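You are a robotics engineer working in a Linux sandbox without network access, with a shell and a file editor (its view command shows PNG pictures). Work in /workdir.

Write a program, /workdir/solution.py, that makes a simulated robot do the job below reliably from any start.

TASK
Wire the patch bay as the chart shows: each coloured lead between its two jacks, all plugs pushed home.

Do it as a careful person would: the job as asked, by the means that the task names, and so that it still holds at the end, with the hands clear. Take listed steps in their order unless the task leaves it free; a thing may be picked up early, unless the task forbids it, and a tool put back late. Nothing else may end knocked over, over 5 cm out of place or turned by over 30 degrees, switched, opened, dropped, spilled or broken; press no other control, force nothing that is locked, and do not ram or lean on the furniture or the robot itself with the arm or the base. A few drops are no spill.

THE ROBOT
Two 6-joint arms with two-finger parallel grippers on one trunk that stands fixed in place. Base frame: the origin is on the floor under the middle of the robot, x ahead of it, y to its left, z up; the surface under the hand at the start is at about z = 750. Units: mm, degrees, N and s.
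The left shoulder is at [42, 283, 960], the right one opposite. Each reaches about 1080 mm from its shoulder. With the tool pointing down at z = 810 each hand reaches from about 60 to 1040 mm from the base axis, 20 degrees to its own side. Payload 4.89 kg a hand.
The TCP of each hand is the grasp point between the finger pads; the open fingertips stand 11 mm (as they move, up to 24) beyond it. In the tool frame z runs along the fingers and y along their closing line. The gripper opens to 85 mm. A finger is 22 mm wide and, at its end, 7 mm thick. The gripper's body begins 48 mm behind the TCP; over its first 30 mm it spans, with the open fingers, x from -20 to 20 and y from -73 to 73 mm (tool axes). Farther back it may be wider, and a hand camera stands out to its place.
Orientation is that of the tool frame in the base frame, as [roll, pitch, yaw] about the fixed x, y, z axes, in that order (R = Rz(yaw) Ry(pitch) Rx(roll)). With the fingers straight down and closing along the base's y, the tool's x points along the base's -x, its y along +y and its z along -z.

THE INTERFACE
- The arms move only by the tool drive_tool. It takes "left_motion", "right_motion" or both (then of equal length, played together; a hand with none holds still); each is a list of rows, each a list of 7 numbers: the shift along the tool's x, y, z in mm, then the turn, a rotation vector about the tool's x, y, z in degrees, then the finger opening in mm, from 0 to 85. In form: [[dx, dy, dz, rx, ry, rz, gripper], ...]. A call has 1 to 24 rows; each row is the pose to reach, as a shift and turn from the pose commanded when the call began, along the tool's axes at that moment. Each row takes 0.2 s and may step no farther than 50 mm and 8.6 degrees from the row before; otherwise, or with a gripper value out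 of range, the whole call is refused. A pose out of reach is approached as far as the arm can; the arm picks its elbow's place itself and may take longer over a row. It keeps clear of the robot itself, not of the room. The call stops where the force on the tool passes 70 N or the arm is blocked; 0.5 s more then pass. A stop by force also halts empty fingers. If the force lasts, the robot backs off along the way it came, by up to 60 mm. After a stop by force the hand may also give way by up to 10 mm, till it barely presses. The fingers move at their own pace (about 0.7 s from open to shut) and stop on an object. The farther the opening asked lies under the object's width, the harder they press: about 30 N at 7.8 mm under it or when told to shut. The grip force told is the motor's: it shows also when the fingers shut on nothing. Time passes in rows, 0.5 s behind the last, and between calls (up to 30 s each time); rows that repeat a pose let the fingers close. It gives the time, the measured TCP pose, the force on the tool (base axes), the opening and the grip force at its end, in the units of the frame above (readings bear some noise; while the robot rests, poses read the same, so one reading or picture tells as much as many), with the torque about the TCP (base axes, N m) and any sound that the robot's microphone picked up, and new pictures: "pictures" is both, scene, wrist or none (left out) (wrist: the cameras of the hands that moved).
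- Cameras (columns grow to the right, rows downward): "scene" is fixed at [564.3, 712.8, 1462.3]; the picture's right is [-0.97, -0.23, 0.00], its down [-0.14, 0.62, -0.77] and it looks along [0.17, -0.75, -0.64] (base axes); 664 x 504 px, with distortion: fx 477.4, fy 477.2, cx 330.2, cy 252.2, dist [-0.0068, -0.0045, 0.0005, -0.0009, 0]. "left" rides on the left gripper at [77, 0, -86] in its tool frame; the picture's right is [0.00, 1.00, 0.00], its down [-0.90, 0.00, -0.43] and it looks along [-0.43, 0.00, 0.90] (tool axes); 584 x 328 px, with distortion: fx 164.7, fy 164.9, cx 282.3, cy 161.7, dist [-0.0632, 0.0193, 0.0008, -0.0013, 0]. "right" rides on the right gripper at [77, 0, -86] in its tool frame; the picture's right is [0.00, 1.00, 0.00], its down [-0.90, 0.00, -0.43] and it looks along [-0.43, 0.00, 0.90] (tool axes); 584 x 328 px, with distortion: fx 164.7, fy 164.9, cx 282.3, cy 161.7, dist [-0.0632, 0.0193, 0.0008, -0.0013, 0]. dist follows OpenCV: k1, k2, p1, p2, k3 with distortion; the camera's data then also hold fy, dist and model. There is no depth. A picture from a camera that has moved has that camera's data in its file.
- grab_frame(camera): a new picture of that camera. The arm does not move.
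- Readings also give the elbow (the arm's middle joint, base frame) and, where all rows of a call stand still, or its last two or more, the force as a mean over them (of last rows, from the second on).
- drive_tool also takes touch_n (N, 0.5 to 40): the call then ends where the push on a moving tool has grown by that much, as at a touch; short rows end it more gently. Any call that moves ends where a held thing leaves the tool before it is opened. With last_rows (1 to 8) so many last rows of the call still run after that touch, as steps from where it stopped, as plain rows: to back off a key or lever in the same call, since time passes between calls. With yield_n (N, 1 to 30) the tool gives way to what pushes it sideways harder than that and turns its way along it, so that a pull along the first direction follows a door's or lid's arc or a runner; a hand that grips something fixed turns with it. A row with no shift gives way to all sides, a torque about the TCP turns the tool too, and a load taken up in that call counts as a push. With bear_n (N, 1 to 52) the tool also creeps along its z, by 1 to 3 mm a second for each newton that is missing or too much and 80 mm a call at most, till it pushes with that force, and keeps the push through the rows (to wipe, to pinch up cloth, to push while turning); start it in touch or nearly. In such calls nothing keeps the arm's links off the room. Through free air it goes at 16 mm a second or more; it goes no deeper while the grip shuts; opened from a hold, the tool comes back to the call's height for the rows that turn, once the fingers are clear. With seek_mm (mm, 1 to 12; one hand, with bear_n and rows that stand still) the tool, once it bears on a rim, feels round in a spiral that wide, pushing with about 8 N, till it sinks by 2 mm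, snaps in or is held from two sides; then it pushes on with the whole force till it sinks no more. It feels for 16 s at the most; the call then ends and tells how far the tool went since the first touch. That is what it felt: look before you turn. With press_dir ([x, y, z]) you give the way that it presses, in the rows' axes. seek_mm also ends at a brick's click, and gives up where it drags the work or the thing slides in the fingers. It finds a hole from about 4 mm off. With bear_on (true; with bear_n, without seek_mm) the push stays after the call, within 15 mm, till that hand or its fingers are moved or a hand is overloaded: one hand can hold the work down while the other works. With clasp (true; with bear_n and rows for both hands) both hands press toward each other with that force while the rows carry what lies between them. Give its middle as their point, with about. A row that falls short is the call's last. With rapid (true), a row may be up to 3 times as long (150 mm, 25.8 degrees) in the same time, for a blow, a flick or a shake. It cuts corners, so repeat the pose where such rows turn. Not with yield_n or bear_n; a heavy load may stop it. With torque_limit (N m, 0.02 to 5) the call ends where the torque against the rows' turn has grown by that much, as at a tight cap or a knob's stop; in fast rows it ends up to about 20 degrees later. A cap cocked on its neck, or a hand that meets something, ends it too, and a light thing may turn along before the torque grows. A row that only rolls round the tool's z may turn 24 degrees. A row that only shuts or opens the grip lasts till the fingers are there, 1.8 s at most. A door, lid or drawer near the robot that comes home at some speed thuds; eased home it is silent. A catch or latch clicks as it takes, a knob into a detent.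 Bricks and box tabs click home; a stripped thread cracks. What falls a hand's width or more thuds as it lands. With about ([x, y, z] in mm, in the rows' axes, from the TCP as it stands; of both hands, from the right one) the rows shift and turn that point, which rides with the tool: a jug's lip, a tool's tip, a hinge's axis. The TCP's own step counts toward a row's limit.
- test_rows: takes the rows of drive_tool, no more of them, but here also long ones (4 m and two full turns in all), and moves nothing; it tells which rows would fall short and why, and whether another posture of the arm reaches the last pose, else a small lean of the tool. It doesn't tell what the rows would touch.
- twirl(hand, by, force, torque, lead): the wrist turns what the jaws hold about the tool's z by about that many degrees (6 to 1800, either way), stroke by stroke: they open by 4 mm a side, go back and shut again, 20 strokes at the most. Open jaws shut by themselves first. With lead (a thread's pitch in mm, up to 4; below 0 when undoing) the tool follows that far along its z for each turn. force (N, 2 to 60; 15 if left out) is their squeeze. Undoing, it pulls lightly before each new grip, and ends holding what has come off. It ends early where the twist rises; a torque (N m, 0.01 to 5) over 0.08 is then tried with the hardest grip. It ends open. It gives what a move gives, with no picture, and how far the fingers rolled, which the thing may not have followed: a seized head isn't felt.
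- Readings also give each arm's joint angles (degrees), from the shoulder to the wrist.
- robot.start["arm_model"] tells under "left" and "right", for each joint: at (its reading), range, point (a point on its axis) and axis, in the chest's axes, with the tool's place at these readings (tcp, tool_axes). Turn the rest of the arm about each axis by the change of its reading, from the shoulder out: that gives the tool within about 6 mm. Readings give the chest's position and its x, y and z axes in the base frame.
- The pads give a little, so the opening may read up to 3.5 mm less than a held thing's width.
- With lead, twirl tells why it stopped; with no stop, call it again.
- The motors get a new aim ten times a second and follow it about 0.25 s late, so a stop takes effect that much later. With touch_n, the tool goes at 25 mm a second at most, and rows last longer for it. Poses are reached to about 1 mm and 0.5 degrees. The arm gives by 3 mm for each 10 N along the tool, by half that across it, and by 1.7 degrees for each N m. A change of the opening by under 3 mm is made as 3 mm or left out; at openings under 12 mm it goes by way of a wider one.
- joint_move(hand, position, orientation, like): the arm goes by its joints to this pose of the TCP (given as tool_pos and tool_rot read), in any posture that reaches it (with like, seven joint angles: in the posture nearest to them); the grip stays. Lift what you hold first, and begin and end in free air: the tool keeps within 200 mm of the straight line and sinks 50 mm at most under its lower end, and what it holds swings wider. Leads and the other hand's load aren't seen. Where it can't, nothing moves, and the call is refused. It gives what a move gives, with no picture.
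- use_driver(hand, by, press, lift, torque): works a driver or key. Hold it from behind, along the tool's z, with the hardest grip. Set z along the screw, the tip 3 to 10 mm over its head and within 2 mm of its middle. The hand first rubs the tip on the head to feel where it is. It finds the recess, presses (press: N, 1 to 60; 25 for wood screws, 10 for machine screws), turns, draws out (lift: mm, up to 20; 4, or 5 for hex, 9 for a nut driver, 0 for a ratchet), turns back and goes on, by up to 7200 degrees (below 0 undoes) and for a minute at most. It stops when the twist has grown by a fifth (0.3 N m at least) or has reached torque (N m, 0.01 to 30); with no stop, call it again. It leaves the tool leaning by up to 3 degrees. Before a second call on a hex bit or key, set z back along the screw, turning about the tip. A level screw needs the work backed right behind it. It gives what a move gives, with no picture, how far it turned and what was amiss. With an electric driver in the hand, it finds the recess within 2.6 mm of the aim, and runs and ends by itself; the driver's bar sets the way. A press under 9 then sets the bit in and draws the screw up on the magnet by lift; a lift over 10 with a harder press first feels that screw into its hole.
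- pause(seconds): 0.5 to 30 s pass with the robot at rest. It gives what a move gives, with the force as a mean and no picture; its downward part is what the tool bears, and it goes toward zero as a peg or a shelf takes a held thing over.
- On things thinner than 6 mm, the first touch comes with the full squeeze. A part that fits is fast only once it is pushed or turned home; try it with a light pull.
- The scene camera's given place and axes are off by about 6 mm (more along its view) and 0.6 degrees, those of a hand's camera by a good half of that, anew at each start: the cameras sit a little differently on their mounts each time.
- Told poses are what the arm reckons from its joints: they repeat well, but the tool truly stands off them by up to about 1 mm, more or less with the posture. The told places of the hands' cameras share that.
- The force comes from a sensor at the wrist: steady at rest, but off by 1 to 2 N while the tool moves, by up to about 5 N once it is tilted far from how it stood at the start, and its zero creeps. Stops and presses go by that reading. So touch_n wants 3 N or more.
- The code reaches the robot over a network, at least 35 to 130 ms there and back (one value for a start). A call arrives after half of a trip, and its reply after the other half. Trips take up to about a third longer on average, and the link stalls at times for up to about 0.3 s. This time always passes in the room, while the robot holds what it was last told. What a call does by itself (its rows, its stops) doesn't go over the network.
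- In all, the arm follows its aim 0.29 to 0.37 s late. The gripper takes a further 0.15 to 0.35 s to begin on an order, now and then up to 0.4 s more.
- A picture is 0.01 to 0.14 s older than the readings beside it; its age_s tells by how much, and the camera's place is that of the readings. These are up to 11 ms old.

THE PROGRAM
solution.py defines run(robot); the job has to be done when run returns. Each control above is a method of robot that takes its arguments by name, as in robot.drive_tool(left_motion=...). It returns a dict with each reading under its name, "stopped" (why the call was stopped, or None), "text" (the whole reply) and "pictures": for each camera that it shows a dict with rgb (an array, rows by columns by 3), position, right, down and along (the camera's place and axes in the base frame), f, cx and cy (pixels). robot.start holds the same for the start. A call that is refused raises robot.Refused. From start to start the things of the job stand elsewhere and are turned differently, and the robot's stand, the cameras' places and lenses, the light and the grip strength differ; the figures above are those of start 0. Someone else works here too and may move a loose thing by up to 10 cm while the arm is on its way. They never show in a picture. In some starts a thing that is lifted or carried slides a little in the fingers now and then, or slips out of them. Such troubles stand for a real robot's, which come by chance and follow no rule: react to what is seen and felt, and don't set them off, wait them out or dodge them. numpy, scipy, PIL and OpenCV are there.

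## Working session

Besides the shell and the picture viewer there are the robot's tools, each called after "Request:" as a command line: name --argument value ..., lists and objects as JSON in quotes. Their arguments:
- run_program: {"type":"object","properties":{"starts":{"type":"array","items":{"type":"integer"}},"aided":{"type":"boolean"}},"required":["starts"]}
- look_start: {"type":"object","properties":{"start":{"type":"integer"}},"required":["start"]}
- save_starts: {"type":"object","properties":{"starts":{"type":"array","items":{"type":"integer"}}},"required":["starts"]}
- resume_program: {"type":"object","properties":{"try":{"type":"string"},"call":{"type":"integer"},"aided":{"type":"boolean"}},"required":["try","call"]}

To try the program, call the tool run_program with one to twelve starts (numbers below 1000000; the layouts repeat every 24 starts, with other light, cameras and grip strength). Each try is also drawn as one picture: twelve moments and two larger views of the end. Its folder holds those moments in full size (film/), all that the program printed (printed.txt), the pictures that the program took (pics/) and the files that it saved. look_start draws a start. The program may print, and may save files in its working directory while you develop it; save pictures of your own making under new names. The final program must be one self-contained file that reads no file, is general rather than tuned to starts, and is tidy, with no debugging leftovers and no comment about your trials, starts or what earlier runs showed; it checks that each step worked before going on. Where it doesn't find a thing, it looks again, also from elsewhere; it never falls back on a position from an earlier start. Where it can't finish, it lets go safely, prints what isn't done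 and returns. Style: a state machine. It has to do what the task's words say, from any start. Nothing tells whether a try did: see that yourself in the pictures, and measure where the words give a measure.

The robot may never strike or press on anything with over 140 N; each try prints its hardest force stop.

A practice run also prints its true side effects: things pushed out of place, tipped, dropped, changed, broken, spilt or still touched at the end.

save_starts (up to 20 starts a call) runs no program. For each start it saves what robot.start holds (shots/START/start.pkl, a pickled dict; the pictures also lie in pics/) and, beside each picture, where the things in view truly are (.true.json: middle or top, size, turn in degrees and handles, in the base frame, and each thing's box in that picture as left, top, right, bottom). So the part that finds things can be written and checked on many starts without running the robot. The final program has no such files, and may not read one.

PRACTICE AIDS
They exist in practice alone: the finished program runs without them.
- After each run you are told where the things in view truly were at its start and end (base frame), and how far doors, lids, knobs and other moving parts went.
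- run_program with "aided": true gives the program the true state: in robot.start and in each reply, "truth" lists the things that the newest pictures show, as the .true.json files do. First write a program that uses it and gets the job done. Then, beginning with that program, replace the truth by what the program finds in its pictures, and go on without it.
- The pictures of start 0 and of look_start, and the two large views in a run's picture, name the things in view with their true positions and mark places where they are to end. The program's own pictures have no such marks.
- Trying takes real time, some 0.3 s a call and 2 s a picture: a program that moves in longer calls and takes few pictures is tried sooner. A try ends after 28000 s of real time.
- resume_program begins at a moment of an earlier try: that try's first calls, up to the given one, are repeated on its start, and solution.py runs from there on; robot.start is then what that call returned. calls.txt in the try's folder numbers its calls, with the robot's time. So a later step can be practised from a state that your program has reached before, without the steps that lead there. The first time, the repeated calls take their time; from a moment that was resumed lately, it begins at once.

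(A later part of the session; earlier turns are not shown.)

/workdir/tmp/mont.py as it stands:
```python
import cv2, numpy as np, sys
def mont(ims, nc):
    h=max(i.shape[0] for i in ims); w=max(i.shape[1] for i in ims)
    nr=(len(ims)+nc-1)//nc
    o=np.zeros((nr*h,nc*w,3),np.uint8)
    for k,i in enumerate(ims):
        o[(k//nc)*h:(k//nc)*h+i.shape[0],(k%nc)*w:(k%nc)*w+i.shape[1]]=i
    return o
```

```bash
cd /workdir && cat parts/c_view.py parts/d_room.py
```

```text
# ------------------------------------------------------------------- pictures

MAT_TINT = np.array([0.905, 1.0, 0.81])
HUES = {"red": (3, 9), "orange": (25, 8), "yellow": (47, 10), "green": (135, 22),
        "blue": (218, 20), "purple": (278, 25)}
COLOURS = list(HUES) + ["white"]


def ramp(v, low, high):
    return np.clip((v - low) / (high - low), 0.0, 1.0)


def mat_pixels(hsv):
    return (hsv[..., 0] > 60) & (hsv[..., 0] < 170) & (hsv[..., 1] > 0.08) & (hsv[..., 1] < 0.4) & (hsv[..., 2] > 0.14)


class Camera:
    """What is learnt of one camera: its colour cast and how it truly sits on its mount."""

    def __init__(self, name, picture):
        self.name = name
        self.mount = np.zeros(6)
        self.gain, self.mat_level, self.mat_share = np.ones(3, np.float32), 0.45, 0.0
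        self.balance(picture["rgb"])

    def balance(self, rgb):
        smooth = cv2.blur(rgb.astype(np.float32) / 255, (7, 7))
        mat = mat_pixels(cv2.cvtColor(smooth, cv2.COLOR_RGB2HSV))
        if mat.mean() > 0.05:
            tint = np.median(smooth[mat] / smooth[mat][:, 1:2], axis=0)
            self.mat_level = float(np.median(smooth[mat][:, 1]))
            if mat.mean() > 0.6 * self.mat_share:
                self.gain, self.mat_share = (MAT_TINT / tint).astype(np.float32), max(mat.mean(), self.mat_share)


class View:
    """One picture, with its geometry and the colours found in it."""

    def __init__(self, camera, picture, opening=None):
        self.camera = camera
        camera.balance(picture["rgb"])
        self.rgb = picture["rgb"].astype(np.float32) / 255 * camera.gain
        self.mat_level = camera.mat_level
        self.grey = self.rgb.mean(-1)
        self.hsv = cv2.cvtColor(cv2.GaussianBlur(self.rgb, (0, 0), 0.6), cv2.COLOR_RGB2HSV)
        self.told_place = np.array(picture["position"], float)
        self.told_axes = frame(picture["along"], picture["right"])
        self.focal = np.array([picture["f"], picture.get("fy", picture["f"])], float)
        self.centre = np.array([picture["cx"], picture["cy"]], float)
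        self.dist = np.array(picture.get("dist", np.zeros(5)), float)
        self.masks = {}
        self.clear = np.ones(self.grey.shape, np.float32)
        if opening is not None:
            self._blank_fingers(opening)

    def _blank_fingers(self, opening):
        axes = spin([0.0, -CAMERA_TILT, 0.0]) @ np.array([[0, -1.0, 0], [1, 0, 0], [0, 0, 1]])
        axes, place = axes @ spin(self.camera.mount[3:]), CAMERA_AT + axes @ self.camera.mount[:3]
        blocked = np.zeros(self.grey.shape, np.uint8)
        for part in hand_parts(opening):
            local = (part - place) @ axes
            local[:, 2] = np.maximum(local[:, 2], 12.0)
            corners = local[:, :2] / local[:, 2:]
            corners = np.where(np.linalg.norm(corners, axis=1, keepdims=True) < 2, self._pixels(local),
                               self.centre + 0.95 * self.focal * corners)
            cv2.fillConvexPoly(blocked, cv2.convexHull(corners.round().astype(np.int32)), 1)
        dark = cv2.dilate((self.hsv[..., 2] < 0.22).astype(np.uint8), np.ones((3, 3), np.uint8))
        blocked = cv2.erode(blocked, np.ones((5, 5), np.uint8)) | cv2.dilate(blocked, np.ones((9, 9), np.uint8)) & dark
        self.clear[blocked > 0] = 0.0

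    def pose(self, mount=None):
        mount = self.camera.mount if mount is None else mount
        return self.told_place + self.told_axes @ mount[:3], self.told_axes @ spin(mount[3:])

    def _pixels(self, local):
        xy = np.clip(local[..., :2] / np.maximum(local[..., 2:], 1e-3), -2.6, 2.6)
        x, y = xy[..., 0], xy[..., 1]
        k1, k2, p1, p2, k3 = self.dist
        r = x * x + y * y
        scale = np.maximum(1 + r * (k1 + r * (k2 + r * k3)), 0.8)
        bent = np.stack([x * scale + 2 * p1 * x * y + p2 * (r + 2 * x * x),
                         y * scale + p1 * (r + 2 * y * y) + 2 * p2 * x * y], -1)
        return np.where(local[..., 2:] > 1.0, bent * self.focal + self.centre, -1e4)

    def project(self, points, mount=None):
        place, axes = self.pose(mount)
        return self._pixels((np.asarray(points, float) - place) @ axes)

    def rays(self, pixels):
        matrix = np.array([[self.focal[0], 0, self.centre[0]], [0, self.focal[1], self.centre[1]], [0, 0, 1]])
        xy = cv2.undistortPointsIter(np.array(pixels, float).reshape(-1, 1, 2), matrix, self.dist, None, None,
                                     (cv2.TERM_CRITERIA_COUNT, 30, 0))[:, 0]
        return unit(np.c_[xy, np.ones(len(xy))] @ self.pose()[1].T)

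    def sample(self, points, *images):
        """The images' values where the points show; 0 outside the picture."""
        uv = self.project(points).astype(np.float32)
        shape, count = uv.shape[:-1], uv[..., 0].size
        uv = np.pad(uv.reshape(-1, 2), ((0, -count % 256), (0, 0))).reshape(-1, 256, 2)
        values = [cv2.remap(image, uv, None, cv2.INTER_LINEAR).reshape((-1,) + image.shape[2:])[:count]
                  .reshape(shape + image.shape[2:]) for image in images]
        return values[0] if len(values) == 1 else values

    def mask(self, colour):
        """How well each pixel fits a lead's colour, from 0 to 1."""
        if colour not in self.masks:
            hue, saturation, value = np.moveaxis(self.hsv, -1, 0)
            if colour == "white":
                fit = ramp(self.rgb.min(-1) / self.mat_level, 0.95, 1.45) * ramp(saturation, 0.3, 0.2)
            else:
                middle, width = HUES[colour]
                chroma = saturation * value / (value + 0.03)
                fit = ramp(np.abs(wrap(hue - middle)), 1.5 * width, width) * ramp(value, 0.05, 0.11)
                fit = fit * (ramp(chroma, 0.26, 0.46) if colour == "green" else ramp(chroma, 0.16, 0.46))
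            self.masks[colour] = fit.astype(np.float32)
        return self.masks[colour]


def plane_grid(centre, axes, half, step):
    """Points on a plane; the first index runs along axes[:, 0], the second along axes[:, 1]."""
    a, b = (np.arange(-round(h / step), round(h / step) + 1) * step for h in half)
    return centre + a[:, None, None] * axes[:, 0] + b[None, :, None] * axes[:, 1]


# ------------------------------------------------------------- table and bay

class Table:
    """The green top. Its axes point away from the robot and to the left; a wall runs along its right edge."""

    def __init__(self, views):
        step = 5.0
        grid = plane_grid(np.array([600.0, 0.0, TABLE_Z]), np.eye(3), (1100, 1400), step)
        green = np.zeros(grid.shape[:2], bool)
        for view in views:
            hsv = cv2.cvtColor(cv2.blur(view.rgb, (3, 3)), cv2.COLOR_RGB2HSV)
            mat = mat_pixels(hsv) & (hsv[..., 1] > 0.13) & (np.abs(hsv[..., 0] - 95) < 25)
            place = view.pose()[0]
            steep = np.linalg.norm(flat(grid - place), axis=-1) < 2.2 * (place[2] - TABLE_Z)
            green |= ndimage.binary_opening((view.sample(grid, mat * view.clear) > 0.5) & steep, np.ones((5, 5)))
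        labels, count = ndimage.label(ndimage.binary_closing(green, np.ones((9, 9))))
        if count == 0:
            raise Setback("the table is not in view")
        points = grid[labels == 1 + np.argmax(np.bincount(labels.ravel())[1:])]

        def extent(yaw):
            local = points @ frame(UP, heading(yaw))
            return np.percentile(local[:, :2], [0.3, 99.7], axis=0) + [[-4.0], [4.0]]

        def edge_sharpness(yaw):
            local = points @ frame(UP, heading(yaw))
            counts = [np.histogram(local[:, k], np.arange(-2000, 2000, 10.0))[0] for k in (0, 1)]
            return sum(np.sum(np.diff(ndimage.gaussian_filter1d(c.astype(float), 1.5)) ** 2) for c in counts)

        facing = bearing(points.mean(0))
        yaw = max(facing + np.arange(-44, 45, 0.5), key=edge_sharpness)
        self.axes = frame(UP, heading(yaw))
        (self.front, self.right), (self.back, self.left) = extent(yaw)

    def point(self, depth, side, height=0.0):
        return self.axes @ [depth, side, TABLE_Z + height]

    def margin(self, points):
        """Distance to the nearest edge, below 0 off the table."""
        depth, side, _ = np.moveaxis(points @ self.axes, -1, 0)
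        return np.min([depth - self.front, self.back - depth, side - self.right, self.left - side], axis=0)


def ring_response(image, step):
    """Peaks at bright rings with a dark hole, in a top view with `step` mm a pixel."""
    n = int(12 / step)
    radius = np.hypot(*np.mgrid[-n:n + 1, -n:n + 1]) * step
    level = np.sqrt(np.maximum(image, 0.0))

    def zone(weight):
        return cv2.filter2D(level, -1, (weight / weight.sum()).astype(np.float32))

    hole = zone(ramp(radius, 3.5, 2.0))
    ring = ramp(np.abs(radius - 6.2), 2.4, 1.2)
    around = zone(ramp(np.abs(radius - 11.0), 1.8, 0.8))
    y, x = np.mgrid[-n:n + 1, -n:n + 1]
    halves = [zone(ring * (side >= 0)) for side in (x, -x, y, -y)]
    return 0.5 * (np.min(halves, axis=0) + zone(ring)) - 0.6 * hole - 0.4 * around


class Bay:
    """The patch bay. Its axes run along the rows to the right, from the IN row to the OUT row, and up."""

    def __init__(self, centre, yaw):
        self.centre, self.yaw = np.array(centre, float), float(yaw)

    @property
    def axes(self):
        return frame(UP, heading(self.yaw))

    def jack(self, jack):
        row, column = jack
        return self.centre + self.axes @ [(column - (COLUMNS - 1) / 2) * PITCH, (0.5 - row) * ROW_GAP, 0.0]

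    def jacks(self):
        return np.array([self.jack(j) for j in JACKS])

    def distance(self, points):
        return box_distance(points, self.centre - UP * BAY_HEIGHT / 2, self.axes, np.r_[BAY_HALF, BAY_HEIGHT / 2])


def search_bay(view, centre, half, yaws, step=2.0):
    """Best match of the jack pattern in one view: (bay, strength)."""
    grid = plane_grid(centre, np.eye(3), (half + 180, half + 180), step)
    grey, clear = view.sample(grid, view.grey, view.clear)
    response = np.clip(ring_response(grey, step), -0.02, 0.1) * (cv2.erode(clear, np.ones((9, 9))) > 0.9)
    response = cv2.GaussianBlur(response, (0, 0), 0.8)
    edge = int(180 / step)
    n = len(grid) - 2 * edge
    best = (None, -1.0)
    for yaw in yaws:
        shifts = np.round(Bay(np.zeros(3), yaw).jacks()[:, :2] / step).astype(int) + edge
        total = sum(response[i:i + n, j:j + n] for i, j in shifts) / len(shifts)
        i, j = np.unravel_index(np.argmax(total), total.shape)
        if total[i, j] > best[1]:
            best = (Bay(grid[i + edge, j + edge], yaw), float(total[i, j]))
    return best


def sight_jacks(view, bay, reach=5.0, skip=()):
    """The open jacks that show clearly near their expected places: [(view, jack, pixel)]."""
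    step, found = 0.5, []
    place = view.pose()[0]
    for jack in JACKS:
        way = bay.jack(jack) - place
        if jack in skip or angle_between(way, -UP) > 58 or np.linalg.norm(way) > 340:
            continue
        grid = plane_grid(bay.jack(jack), bay.axes, (reach + 12, reach + 12), step)
        grey, clear = view.sample(grid, view.grey, view.clear)
        response = ring_response(grey, step)[24:-24, 24:-24]
        i, j = np.unravel_index(np.argmax(response), response.shape)
        inside = 0 < i < len(response) - 1 and 0 < j < len(response) - 1
        if not inside or response[i, j] < 0.1 or clear[i + 4:i + 45, j + 4:j + 45].min() < 0.9:
            continue
        shift = [0.5 * (a - c) / (a - 2 * b + c - 1e-9) for a, b, c in (response[i - 1:i + 2, j], response[i, j - 1:j + 2])]
        found.append((view, jack, view.project(grid[i + 24, j + 24] + step * bay.axes[:, :2] @ shift)))
    return found


def fit_bay(sightings, bay, camera=None, free_height=True):
    """The bay's pose that explains the sightings; with a camera given, that camera's mount is fitted too."""
    groups = [(view, list(group)) for view, group in itertools.groupby(sightings, key=lambda s: s[0])]
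    slack = np.r_[0.8, 0.8, 0.8, 0.15, 0.15, 0.15]

    def misfit(x):
        trial = Bay(bay.centre + x[:3], bay.yaw + x[3])
        parts = [[x[2] / (10.0 if free_height else 0.05)], x[4:10] / np.r_[3.5, 3.5, 3.5, 0.4, 0.4, 0.4]]
        for k, (view, group) in enumerate(groups):
            own = x[10 + 6 * k:16 + 6 * k]
            mount = (x[4:10] if view.camera is camera else view.camera.mount) + own * slack
            error = view.project([trial.jack(jack) for _, jack, _ in group], mount) - [pixel for _, _, pixel in group]
            parts += [np.arcsinh(error.ravel() / 0.4), own * 2.0]
        return np.concatenate(parts)

    x = optimize.least_squares(misfit, np.zeros(10 + 6 * len(groups))).x
    if camera is not None:
        camera.mount = x[4:10]
    return Bay(bay.centre + x[:3], bay.yaw + x[3])
```

```bash
cd /workdir && cat parts/f_arm.py dev.py exp.py solution.py
```

```text
# ---------------------------------------------------------------------- arms

def straight(p0, R0, p1, R1, step=20.0, turn_step=6.0):
    """Poses along a straight line, without the first."""
    turn = spin_of(R0.T @ R1)
    n = int(max(1, np.ceil(np.linalg.norm(p1 - p0) / step), np.ceil(np.linalg.norm(turn) / turn_step)))
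    t = np.arange(1, n + 1)[:, None] / n
    return p0 + (p1 - p0) * t, R0 @ spin(turn * t)


def aim_camera(place, target, side):
    """The tool pose that puts the hand camera at `place`, looking at `target`, on the tool's `side`."""
    R = frame(target - place, side) @ spin([0.0, CAMERA_TILT, 0.0])
    return place - R @ CAMERA_AT, R


class Arm:
    """One arm: its latest readings, its moves and its camera."""

    def __init__(self, robot, name):
        self.robot, self.name = robot, name
        self.kinematics = Kinematics(robot.start, name)
        self.camera = Camera(name, robot.start["pictures"][name])
        self.read(robot.start)
        self.opening = min(85.0, self.width)

    def read(self, reply):
        self.p = np.array(reply[self.name + "_tool_pos"], float)
        self.R = Rotation.from_euler("xyz", reply[self.name + "_tool_rot"], degrees=True).as_matrix()
        self.force = np.array(reply.get(self.name + "_mean force", reply[self.name + "_ft_force"]), float)
        self.width = float(reply[self.name + "_gripper_width"])
        self.squeeze = float(reply[self.name + "_grasp_force"])
        self.reply = reply

    def drive(self, rows, **options):
        self.read(self.robot.drive_tool(**{self.name + "_motion": rows}, pictures="none", **options))
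        return self.reply["stopped"]

    def follow(self, places, axes, **options):
        """Go through the poses; gives the reason if the arm was stopped."""
        places, axes = list(places), list(axes)
        while places:
            lead_in = straight(self.p, self.R, places[0], axes[0], 45.0, 8.0)
            places, axes = list(lead_in[0]) + places[1:], list(lead_in[1]) + axes[1:]
            rows = [[*map(float, self.R.T @ (p - self.p)), *map(float, spin_of(self.R.T @ R)), float(self.opening)]
                    for p, R in zip(places[:20], axes[:20])]
            goal = places[len(rows) - 1]
            places, axes = places[20:], axes[20:]
            stopped = self.drive(rows, **options)
            if stopped:
                return stopped
            if np.linalg.norm(self.p - goal) > 25:
                return "fell short"
        return None

    def line(self, p, R=None, step=20.0, **options):
        return self.follow(*straight(self.p, self.R, np.asarray(p, float), self.R if R is None else R, step), **options)

    def settle(self, p, R):
        """Take out what is left between the measured pose and the wanted one."""
        for _ in range(2):
            if np.linalg.norm(self.p - p) < 0.5 and np.linalg.norm(spin_of(self.R.T @ R)) < 0.5:
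                return
            self.line(p, R)

    def grip(self, opening):
        self.opening = opening
        self.drive([[0.0] * 6 + [float(opening)]] * 2)

    def look(self):
        name = self.name
        return View(self.camera, self.robot.grab_frame(camera=name)["pictures"][name], self.width)

import glob,sys,pickle,json,time
for f in sorted(glob.glob('/workdir/parts/*.py')): exec(compile(open(f).read(),f,'exec'))
sys.path.insert(0,'/workdir/tmp')
from mont import mont
def start_views(s):
    st=pickle.load(open(f'/workdir/shots/{s}/start.pkl','rb'))
    return st,[View(Camera(n,st['pictures'][n]),st['pictures'][n],None if n=='scene' else 85) for n in ('scene','left','right')]
def ld(run,n): return pickle.load(open(glob.glob(f'/workdir/runs/{run}*')[0]+f'/{n}.pkl','rb'))
def bgr(v): return np.ascontiguousarray((np.clip(v.rgb,0,1)*255).astype(np.uint8)[...,::-1])
from dev import *
def plugs(truth,col):
    out=[]
    for t in truth:
        if t['name']==col+' plug':
            y=np.radians(t['yaw']); ti=np.radians(t['tilt'])
            a=np.array([np.sin(y)*np.sin(ti),-np.cos(y)*np.sin(ti),-np.cos(ti)])
            out.append((np.array(t['centre'])-9*a,a))
    return out
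def jgo(arm,p,R,lift=0):
    K=arm.kinematics; q0=K.solve(arm.p,arm.R)[0]; q1,room,_=K.solve(p,R)
    if room<0: print('NO IK',np.round(p),q1.round(),room); return False
    t=np.linspace(0,1,300)[:,None]; q=q0+(q1-q0)*t; q[:,1]-=lift*np.sin(np.pi*t[:,0])
    P,A=K.pose(q); keep=[];l=0
    for i in range(1,300):
        if i==299 or np.linalg.norm(P[i+1]-P[l])>42 or np.linalg.norm(spin_of(A[l].T@A[i+1]))>7.6: keep.append(i); l=i
    r=arm.follow(P[keep],A[keep])
    if r: print('stopped',r)
    return True
def snap(arm,name):
    o=arm.robot.grab_frame(camera=arm.name); pic=o['pictures'][arm.name]
    d=dict(pic); d['truth']=o.get('truth'); d['width']=arm.width; d['p']=arm.p; d['R']=arm.R; d['cam']=arm.name
    pickle.dump(d,open(f'{name}.pkl','wb')); cv2.imwrite(f'{name}.png',pic['rgb'][...,::-1])
    v=View(arm.camera,pic,arm.width); v.truth=o.get('truth'); return v
def rough(robot,arms):
    st=robot.start; sc=Camera('scene',st['pictures']['scene'])
    vs=[View(sc,st['pictures']['scene'])]+[View(a.camera,st['pictures'][a.name],85) for a in arms]
    T=Table(vs); c=T.point(T.front+280,(T.left+T.right)/2,50)
    return T,search_bay(vs[0],c,300,bearing(T.axes[:,0])-90+np.arange(-35,36,1.))[0]
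def survey(arm,bay,tag=''):
    u,v=bay.axes[:,0],bay.axes[:,1]; S=[]
    for k,(cu,cv,h,tu,tv,side) in enumerate([(30,-70,220,30,0,-v),(-40,-120,170,-20,30,-v),(190,-20,160,60,0,u),(0,-10,190,-40,0,u-.3*v),(60,-40,170,90,0,-u-v)]):
        if not jgo(arm,*aim_camera(bay.centre+cu*u+cv*v+h*UP,bay.centre+tu*u+tv*v,side)): continue
        V=snap(arm,f'{tag}bay{k}')
        if not S: bay=search_bay(V,bay.centre,30,bay.yaw+np.arange(-4,4.1,.5),1.)[0]
        s=sight_jacks(V,bay,7); S+=s; bay=fit_bay(S,bay,arm.camera); print(len(s),bay.centre.round(1),round(bay.yaw,2),arm.camera.mount.round(2))
    return bay
import sys; sys.path.insert(0,'/workdir')
from exp import *
def run(robot):
    t0=time.time(); log=open('log.txt','w')
    def P(*a): print(*a,file=log,flush=True)
    L,a=Arm(robot,'left'),Arm(robot,'right'); T,bay=rough(robot,[L,a]); bay.centre[2]=802
    mode={1117.1:'null',1079.3:'yield',1084.4:'wiggle',1052.9:'twist'}[robot.start['left_tool_pos'][2]]
    jgo(L,np.array([450,450,1050.]),L.R)
    bay=survey(a,bay); u,v=bay.axes[:,0],bay.axes[:,1]; B=bay.axes
    def tr(): return plugs(robot.grab_frame(camera='left')['truth'],'red')
    c,ax=plugs(robot.start['truth'],'red')[0]
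    th=np.radians(55)
    R=frame(ax*np.sin(th)-UP*np.cos(th), UP)
    corner=c.copy(); corner[2]=751
    p=corner-R@np.array([-11,0,23.7])-ax*1.5
    a.opening=30; jgo(a,p+UP*120,R,lift=10); a.line(p); a.settle(p,R); a.grip(0); P(mode,a.width,a.squeeze)
    a.line(p+UP*150)
    Lr=np.pi/2-th; R2=frame(-u*np.sin(Lr)-UP*np.cos(Lr),u)
    jgo(a,np.array([700,-200,980.]),R2)
    J=bay.jack((IN,6)); J[2]=802; jgo(a,J+UP*150,R2)
    tq=lambda: np.array(a.reply['right_ft_torque'])
    for du,dv,tv,tu in [(0,0,0,0),(1.5,0,0,0),(0,1.5,0,0),(-1.5,0,0,0),(0,0,4,0),(0,0,-4,0),(0,0,8,0),(0,0,0,3)]:
        a.line(J+UP*80+u*10,R2)
        c,ax=min(tr(),key=lambda q:np.linalg.norm(q[0]-a.p))
        ax=ax if ax[2]<0 else -ax
        tipT=a.R.T@(c+ax*TIP-a.p); axT=a.R.T@ax
        al=np.degrees(np.arctan2(axT[0],axT[2]))
        if not 20<al<50: P('lost',al); break
        Rn=frame(-u*np.sin(np.radians(al))-UP*np.cos(np.radians(al)),u)
        Rt=spin(v*tv+u*tu)@Rn; tipT[1]=0
        q=J+u*du+v*dv-Rt@tipT
        a.line(q+UP*4,Rt); a.settle(q+UP*4,Rt); a.drive([[0]*7]*2); f0=a.force.copy(); q0=tq(); ts=a.reply['time_s']
        P('TEST',(du,dv,tv,tu),tipT.round(1),round(al,1))
        def show(tag):
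            P('   ',tag,((a.p-q)@B).round(1),'rot',(spin_of(a.R@Rt.T)@B).round(1),'F',((a.force-f0)@B).round(1),'T',((tq()-q0)@B).round(2),[l for l in a.reply['text'].split('\n') if 'heard' in l],str(a.reply['stopped'])[27:60])
            return 'snap' in a.reply['text']
        a.line(q-UP*34,Rt,step=2,touch_n=6); done=show('touch')
        dn=list(map(float,a.R.T@-UP))
        def row(d,w=np.zeros(3)): return [*map(float,a.R.T@d),*map(float,a.R.T@w),0.]
        if mode=='null':
            for k in range(20):
                if done: break
                F=a.force-f0; d=flat(F)*.15-UP*np.clip((14-F[2])*.25,-1,3)
                a.drive([row(d)]*2); done=show('s')
        for k in range(3):
            if done or mode=='null': break
            if mode=='yield': a.drive([[0]*7]*12,bear_n=14,yield_n=1.5,press_dir=dn)
            if mode=='wiggle': a.drive([row(u*1.6*np.sin(i*np.pi/4)+v*.8*np.sin(i*np.pi/6)) for i in range(1,25)],bear_n=12,press_dir=dn)
            if mode=='twist': a.drive([row(np.zeros(3),UP*6*np.sin(i*np.pi/4)) for i in range(1,25)],bear_n=12,press_dir=dn,about=list(map(float,tipT)))
            done=show('b')
        c,ax=min(tr(),key=lambda q:np.linalg.norm(q[0]-a.p))
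        P('   => ',done,'plug',((c-J)@B).round(1),round(angle_between(ax,-UP)),'t',round(a.reply['time_s']-ts,1))
        a.line(a.p+UP*45,step=5)
    print(time.time()-t0)
```

```bash
cd /workdir && ls runs/* | head -100; ls pics; cat runs/008_start14/log.txt | cut -c1-170 | head -80
```

```text
runs/003_start1:
a0.pkl
a0.png
a1.pkl
a1.png
a2.pkl
a2.png
a3.pkl
a3.png
a4.pkl
a4.png
a5.pkl
a5.png
calls.txt
film
film.png
pics
printed.txt
solution.py

runs/004_start14:
bay0.pkl
bay0.png
bay1.pkl
bay1.png
bay2.pkl
bay2.png
bay3.pkl
bay3.png
calls.txt
film
film.png
l0.pkl
l0.png
l1.pkl
l1.png
l2.pkl
l2.png
l3.pkl
l3.png
l4.pkl
l4.png
l5.pkl
l5.png
l6.pkl
l6.png
pics
printed.txt
r4.pkl
r4.png
r5.pkl
r5.png
r6.pkl
r6.png
r7.pkl
r7.png
s5.pkl
s5.png
s6.pkl
s6.png
solution.py

runs/005_start14:
calls.txt
film
film.png
l3.pkl
l3.png
l5.pkl
l5.png
l8.pkl
l8.png
pics
printed.txt
r0.png
r1.png
r2.png
r3.png
r4.png
r5.png
r6.png
r7.png
r8.png
r9.png
solution.py

runs/006_start10:
bay0.pkl
bay0.png
bay1.pkl
bay1.png
bay2.pkl
bay2.png
bay4.pkl
bay4.png
calls.txt
film
film.png
pics
printed.txt
null 13.7 28.0
TEST (0, 0, 0, 0) [21.3  0.  58.9] 35.2
    touch [  0.2   0.7 -13.9] rot [-0.   0.   0.1] F [-0.3  0.9 -3.1] T [-0.03 -0.07  0.04] [] nd): the force on the tool change
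    s [  0.3   0.8 -13.2] rot [-0.1  0.2  0.2] F [ 0.2 -0.4  2.8] T [-0.07  0.02  0.03] [] 
    s [  0.7   0.9 -16.2] rot [-0.1  0.3  0.2] F [-0.2 -0.6  3. ] T [-0.09  0.01  0.06] [] 
    s [  0.5   0.9 -17.7] rot [-0.1  0.4  0.2] F [-0.2 -1.5  5.3] T [-0.08  0.08  0.04] [] 
    s [  0.6   0.7 -18.8] rot [-0.   0.3  0.2] F [-0.7 -2.2  7.9] T [-0.1   0.16  0.04] [] 
    s [  0.6   0.5 -19.3] rot [0.2 0.3 0.2] F [-0.2 -1.  10.4] T [-0.03  0.19  0.02] [] 
    s [  0.6   0.5 -19.3] rot [0.2 0.4 0.2] F [-0.3 -0.5 11.2] T [-0.04  0.19  0.03] [] 
    s [  0.7   0.5 -19.7] rot [0.3 0.4 0.1] F [-0.6 -0.9 12.7] T [-0.02  0.21  0.02] [] 
    s [  0.7   0.5 -19.7] rot [0.3 0.4 0.1] F [-0.5 -0.7 12.6] T [-0.03  0.22  0.02] [] 
    s [  0.5   0.5 -19.8] rot [0.2 0.3 0.2] F [ 1.1 -1.2 13.2] T [-0.07  0.15  0.04] [] 
    s [  0.5   0.5 -19.8] rot [0.2 0.3 0.2] F [ 1.1 -1.2 13.2] T [-0.06  0.14  0.04] [] 
    s [  0.5   0.1 -19.9] rot [0.6 0.4 0.1] F [-0.4  1.5 13. ] T [ 0.07  0.19 -0.01] [] 
    s [  0.6   0.3 -19.9] rot [0.4 0.5 0.2] F [-0.6 -0.2 13.5] T [0.01 0.22 0.01] [] 
    s [  0.6   0.3 -19.9] rot [0.4 0.5 0.2] F [-0.6 -0.3 13.5] T [0.02 0.22 0.  ] [] 
    s [  0.6   0.3 -19.9] rot [0.4 0.5 0.2] F [-0.8 -0.4 13.5] T [ 0.01  0.2  -0.01] [] 
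    s [  0.4   0.4 -20.2] rot [0.3 0.4 0.1] F [ 1.  -1.3 15.1] T [-0.06  0.15  0.03] [] 
    s [  0.5   0.1 -20.2] rot [0.6 0.4 0.1] F [-0.4  1.2 13.3] T [ 0.13  0.19 -0.04] [] 
    s [  0.4   0.3 -20.2] rot [0.3 0.3 0.1] F [ 0.9 -1.  13.2] T [-0.01  0.12  0.  ] [] 
    s [  0.3   0.3 -20.2] rot [0.3 0.3 0.1] F [ 0.8 -0.8 13.6] T [-0.03  0.08  0.02] [] 
    s [  0.5   0.1 -20.3] rot [0.6 0.4 0.1] F [-0.3  1.4 13.1] T [ 0.14  0.21 -0.05] [] 
    s [  0.6   0.3 -20.4] rot [0.4 0.5 0.2] F [-0.9 -0.9 15.4] T [ 0.01  0.25 -0.01] [] 
   =>  False plug [ 0.5  0.4 26. ] 0 t 25.8
TEST (1.5, 0, 0, 0) [20.9  0.  58.9] 35.4
    touch [-0.7  0.1 -1.8] rot [ 0.   0.1 -0.1] F [ 0.   0.2 -0. ] T [-0.03  0.    0.  ] [] d): the force on the tool changed
    s [-0.7  0.2 -4.8] rot [-0.1 -0.2  0. ] F [-1.6 -0.2  0.3] T [ 0.05  0.02 -0.03] [] 
    s [-0.8  0.4 -7.7] rot [-0.1 -0.3 -0.1] F [-0.6 -0.3  0.3] T [ 0.05 -0.02 -0.03] [] 
    s [ -0.9   0.4 -10. ] rot [-0.1 -0.2  0. ] F [-0.9 -0.3  2.9] T [ 0.05 -0.05 -0.02] [] 
    s [ -0.7   0.4 -11.3] rot [-0.1 -0.1  0. ] F [-0.6 -0.6  5.6] T [-0.04  0.04  0.02] [] 
    s [ -0.5   0.3 -14.6] rot [-0.1 -0.2  0. ] F [-0.1 -0.6  3.1] T [ 0.02  0.12 -0.02] [] 
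    s [ -0.6   0.3 -17. ] rot [-0.1 -0.2  0. ] F [-0.  -1.   4.6] T [ 0.04  0.1  -0.03] [] 
    s [ -0.6   0.1 -17.2] rot [ 0.1 -0.1 -0.1] F [-0.4  1.   7.2] T [ 0.08  0.06 -0.05] [] 
    s [ -0.8   0.4 -18.2] rot [-0.  -0.  -0.1] F [-0.8 -2.3 11. ] T [ 0.02  0.05 -0.04] [] 
    s [ -0.7   0.2 -18.3] rot [ 0.2 -0.  -0.1] F [-0.9 -0.1 12.2] T [ 0.08  0.06 -0.07] [] 
    s [ -0.7   0.2 -18.3] rot [ 0.2 -0.  -0.1] F [-1.  -0.2 12.1] T [ 0.08  0.05 -0.07] [] 
    s [ -0.7   0.2 -18.5] rot [ 0.2  0.1 -0.1] F [-1.  -0.2 14.2] T [ 0.07  0.07 -0.06] [] 
    s [ -0.7   0.2 -18.6] rot [ 0.2  0.1 -0.1] F [-0.9 -0.2 14.1] T [ 0.1   0.1  -0.08] [] 
    s [ -0.9   0.3 -18.7] rot [ 0.2 -0.1 -0.1] F [ 1.2 -0.5 12.2] T [ 0.12  0.01 -0.08] [] 
    s [ -0.7   0.1 -18.8] rot [ 0.2 -0.  -0.1] F [-0.8 -0.1 14.3] T [ 0.08  0.07 -0.08] [] 
    s [ -0.7   0.1 -18.8] rot [ 0.2  0.1 -0.1] F [-0.8  0.  14.2] T [ 0.08  0.09 -0.07] [] 
    s [ -0.8   0.1 -18.9] rot [ 0.2 -0.1 -0.1] F [ 1.1 -0.5 12.5] T [ 0.11  0.02 -0.08] [] 
    s [ -0.7   0.1 -19. ] rot [ 0.2  0.1 -0.1] F [-1.   0.  14.4] T [ 0.07  0.08 -0.07] [] 
    s [ -0.7   0.1 -19. ] rot [ 0.2  0.1 -0.1] F [-0.8  0.1 14.5] T [ 0.06  0.11 -0.06] [] 
    s [ -0.8   0.1 -19. ] rot [ 0.2 -0.1 -0.1] F [ 1.1 -0.5 12.3] T [ 0.11  0.05 -0.08] [] 
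    s [ -0.7   0.1 -19.1] rot [ 0.2  0.1 -0.1] F [-0.8 -0.1 14.3] T [ 0.09  0.1  -0.08] [] 
   =>  False plug [ 0.4  0.3 27. ] 1 t 24.9
TEST (0, 1.5, 0, 0) [20.8  0.  59. ] 35.4
    touch [-0.1  0.8 -0.5] rot [ 0.1 -0.2  0.4] F [ 0.1  0.9 -0.4] T [-0.11  0.05  0.06] [] d): the force on the tool changed
    s [ 0.1 -0.4 -3.1] rot [-0.1 -0.2  0.4] F [ 0.3 -1.5  1. ] T [-0.11 -0.04  0.04] [] 
    s [ 0.  -0.4 -6.1] rot [ 0.  -0.1  0.4] F [0.2 0.1 0. ] T [-0.11  0.07  0.08] [] 
    s [ 0.1 -0.4 -9.1] rot [ 0.  -0.2  0.4] F [0.4 0.2 0.9] T [-0.14  0.02  0.09] [] 
    s [  0.3  -0.5 -10.8] rot [ 0.  -0.   0.4] F [ 0.4 -0.4  3.1] T [-0.2   0.17  0.11] [] 
    s [  0.2  -0.3 -12.1] rot [-0.   0.1  0.4] F [ 0.2 -0.6  5.9] T [-0.22  0.19  0.12] [] 
    s [  0.4  -0.5 -15.9] rot [ 0.  -0.   0.4] F [ 0.  -0.   3.1] T [-0.15  0.11  0.08] [] 
    s [  0.3  -0.6 -17.6] rot [-0.   0.1  0.4] F [ 0.2 -1.1  5.8] T [-0.15  0.15  0.08] [] 
    s [  0.5  -0.4 -18.4] rot [-0.   0.1  0.4] F [ 0.1 -1.6  7.9] T [-0.18  0.21  0.09] [] 
    s [  0.6  -0.5 -18.9] rot [-0.   0.2  0.4] F [ 0.3 -2.2 10.1] T [-0.19  0.27  0.08] [] 
    s [  0.3  -0.4 -19.1] rot [-0.   0.3  0.4] F [-0.  -1.9 10.8] T [-0.22  0.29  0.11] [] 
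    s [  0.3  -0.8 -19.5] rot [ 0.2  0.3 -0. ] F [-0.1 -0.8 11.7] T [-0.1   0.36  0.05] [] 
    s [  0.3  -0.8 -19.5] rot [ 0.2  0.3 -0. ] F [ 0.1 -0.6 11.8] T [-0.12  0.36  0.07] [] 
    s [  0.7  -0.9 -19.8] rot [0.3 0.3 0. ] F [-0.  -0.6 13.4] T [-0.1   0.4   0.05] [] 
    s [  0.7  -0.9 -19.8] rot [0.3 0.3 0. ] F [-0.  -0.5 13.6] T [-0.12  0.39  0.07] [] 
    s [  0.7  -0.9 -19.8] rot [0.3 0.3 0. ] F [ 0.1 -0.2 13.4] T [-0.14  0.4   0.09] [] 
    s [  0.7  -0.9 -19.8] rot [0.3 0.3 0. ] F [ 0.1 -0.5 13.6] T [-0.11  0.39  0.06] [] 
    s [  0.7  -0.9 -19.9] rot [0.3 0.3 0. ] F [ 0.2 -0.5 13.9] T [-0.12  0.44  0.06] [] 
    s [  0.7  -0.9 -19.9] rot [0.3 0.3 0. ] F [-0.2 -0.5 14.2] T [-0.12  0.38  0.07] [] 
    s [  0.7  -0.9 -19.9] rot [0.3 0.3 0. ] F [ 0.1 -0.5 13.9] T [-0.1   0.42  0.05] [] 
    s [  0.7  -0.9 -20. ] rot [0.3 0.3 0. ] F [-0.  -0.5 14. ] T [-0.11  0.4   0.07] [] 
   =>  False plug [ 0.4  0.3 26. ] 1 t 24.5
TEST (-1.5, 0, 0, 0) [21.   0.  59.2] 35.4
    touch [  0.3   0.3 -11.8] rot [-0.2  0.   0.1] F [ 0.8  0.9 -1.2] T [0.04 0.08 0.01] [] nd): the force on the tool change
    s [  0.4   0.3 -11.6] rot [-0.2  0.1  0.1] F [ 0.7 -0.6  4. ] T [-0.03  0.12  0.02] [] 
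    s [  0.6   0.5 -14.9] rot [-0.2  0.1  0.1] F [0.2 0.4 2.9] T [-0.1   0.11  0.08] [] 
    s [  0.7   0.2 -16.7] rot [-0.   0.1  0. ] F [0.6 1.2 3.6] T [-0.03  0.12  0.05] [] 
    s [  0.9   0.6 -17.9] rot [-0.2  0.3  0.1] F [ 0.1 -0.9  8. ] T [-0.15  0.19  0.08] [] 
    s [  0.8   0.5 -18.1] rot [-0.1  0.2  0.1] F [ 2.  -0.6  9.4] T [-0.09  0.2   0.05] [] 
    s [  1.1   0.4 -18.9] rot [-0.   0.4  0.1] F [ 0.3  0.1 10.5] T [-0.1   0.27  0.07] [] 
    s [  1.1   0.4 -19.2] rot [0.1 0.4 0.1] F [ 0.3  0.1 11.7] T [-0.11  0.3   0.08] [] 
    s [  1.2   0.3 -19.8] rot [0.1 0.5 0.1] F [ 0.1 -0.4 13. ] T [-0.11  0.34  0.07] [] 
```

View /workdir/start0/pics/000_scene.png

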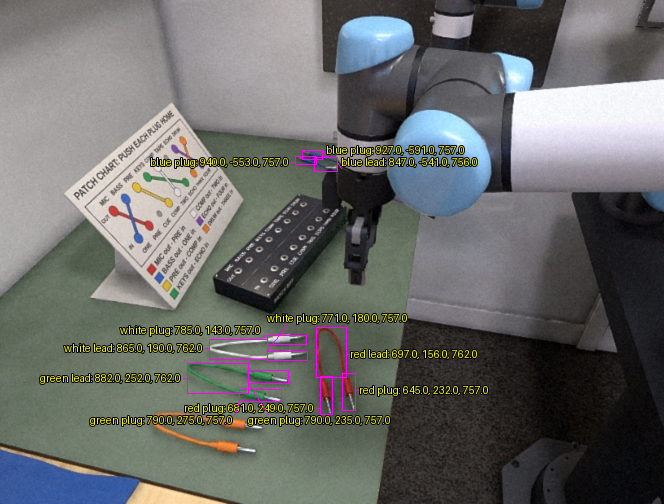

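View /workdir/tmp/m0.png

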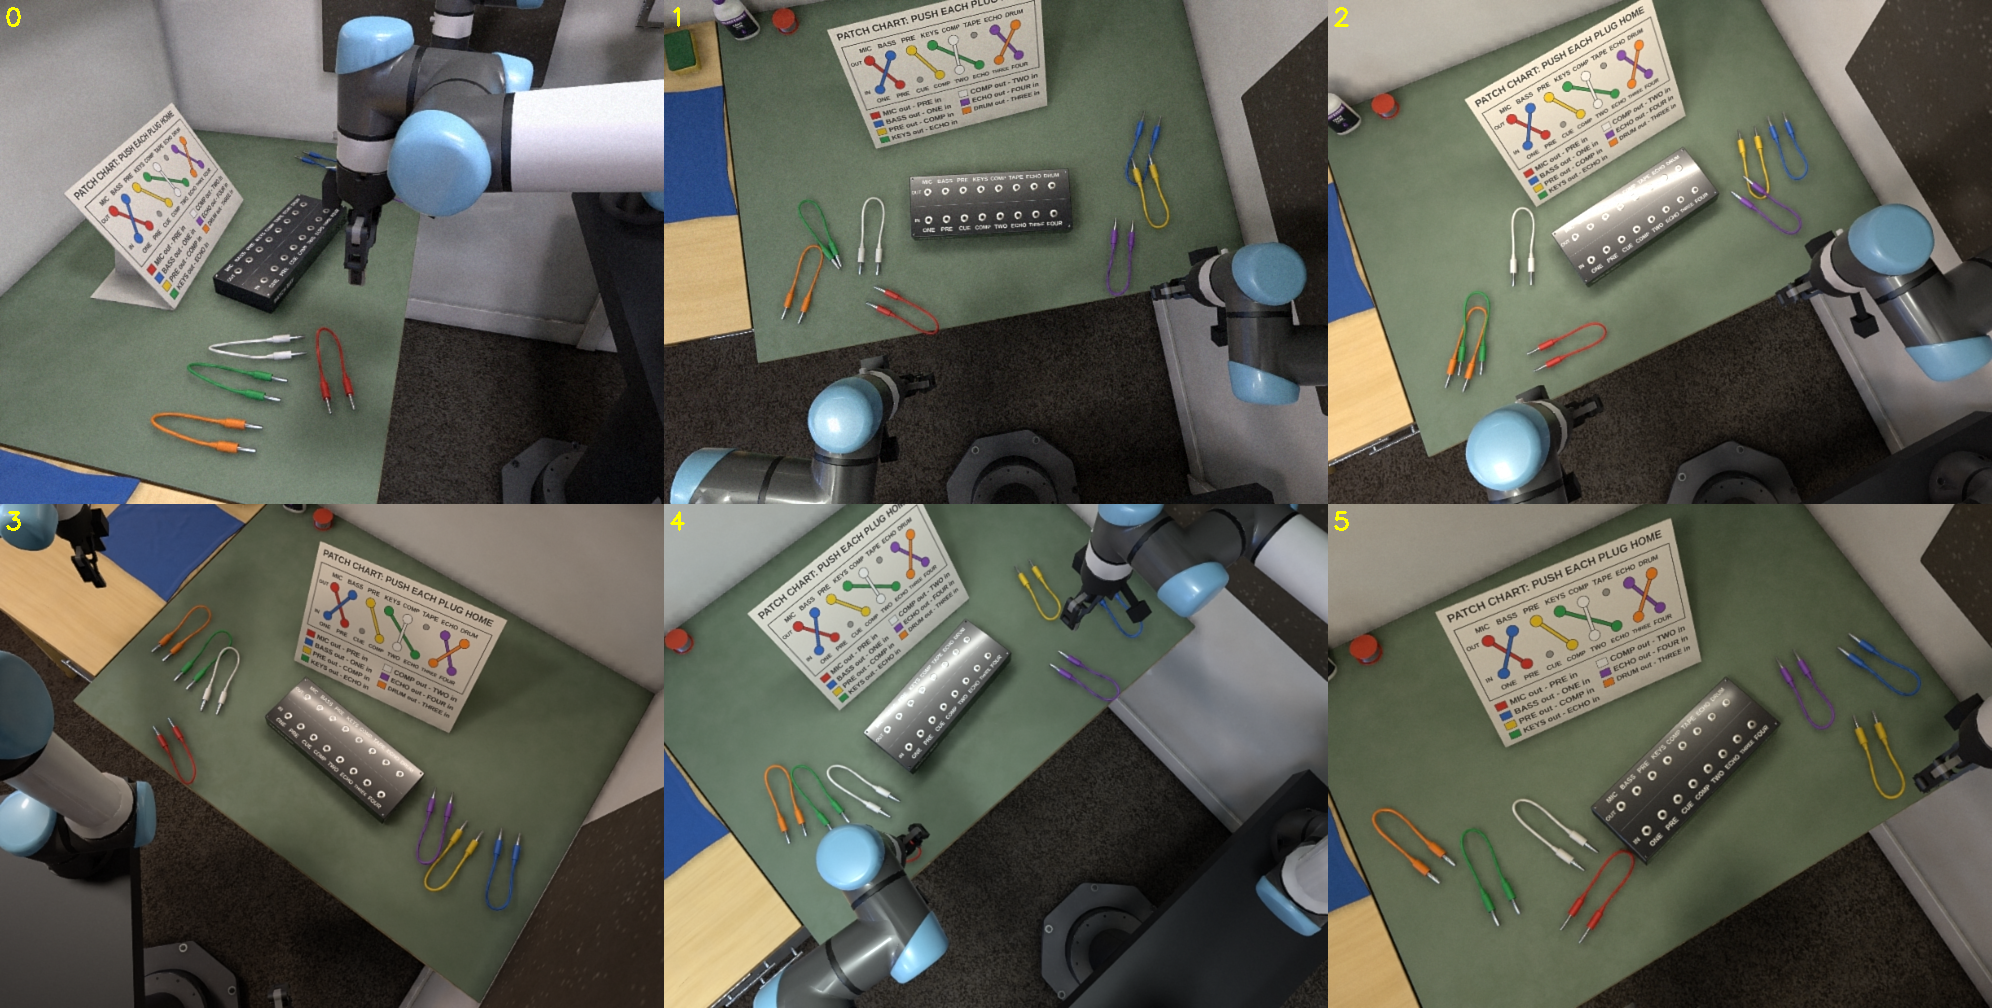

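```bash
cd /workdir && cat tmp/v.py tmp/mont.py && python3 tmp/v.py 004 3 1.1 'l[3-6]' 'r[4-7]' 's[56]'; ls runs/004_start14/pics | head; nproc; free -g
```

```text
import sys; sys.path.insert(0,'/workdir/tmp')
from mont import *
import glob
run=glob.glob('/workdir/runs/'+sys.argv[1]+'*')[0]; nc=int(sys.argv[2]); sc=float(sys.argv[3])
ims=[]
for n in sys.argv[4:]:
  for f in sorted(glob.glob(f'{run}/{n}.png')):
    i=cv2.resize(cv2.imread(f),None,fx=sc,fy=sc,interpolation=cv2.INTER_CUBIC if sc>1 else cv2.INTER_AREA); cv2.putText(i,f.split('/')[-1][:-4],(5,18),0,0.6,(0,255,255),2); ims.append(i)
cv2.imwrite('/workdir/tmp/v.png',mont(ims,nc))
import cv2, numpy as np, sys
def mont(ims, nc):
    h=max(i.shape[0] for i in ims); w=max(i.shape[1] for i in ims)
    nr=(len(ims)+nc-1)//nc
    o=np.zeros((nr*h,nc*w,3),np.uint8)
    for k,i in enumerate(ims):
        o[(k//nc)*h:(k//nc)*h+i.shape[0],(k%nc)*w:(k%nc)*w+i.shape[1]]=i
    return o
000_left.json
000_left.png
000_right.json
000_right.png
000_scene.json
000_scene.png
002_right.json
002_right.png
004_right.json
004_right.png
2
               total        used        free      shared  buff/cache   available
Mem:               3           0           3           0           0           3
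Swap:              0           0           0
```

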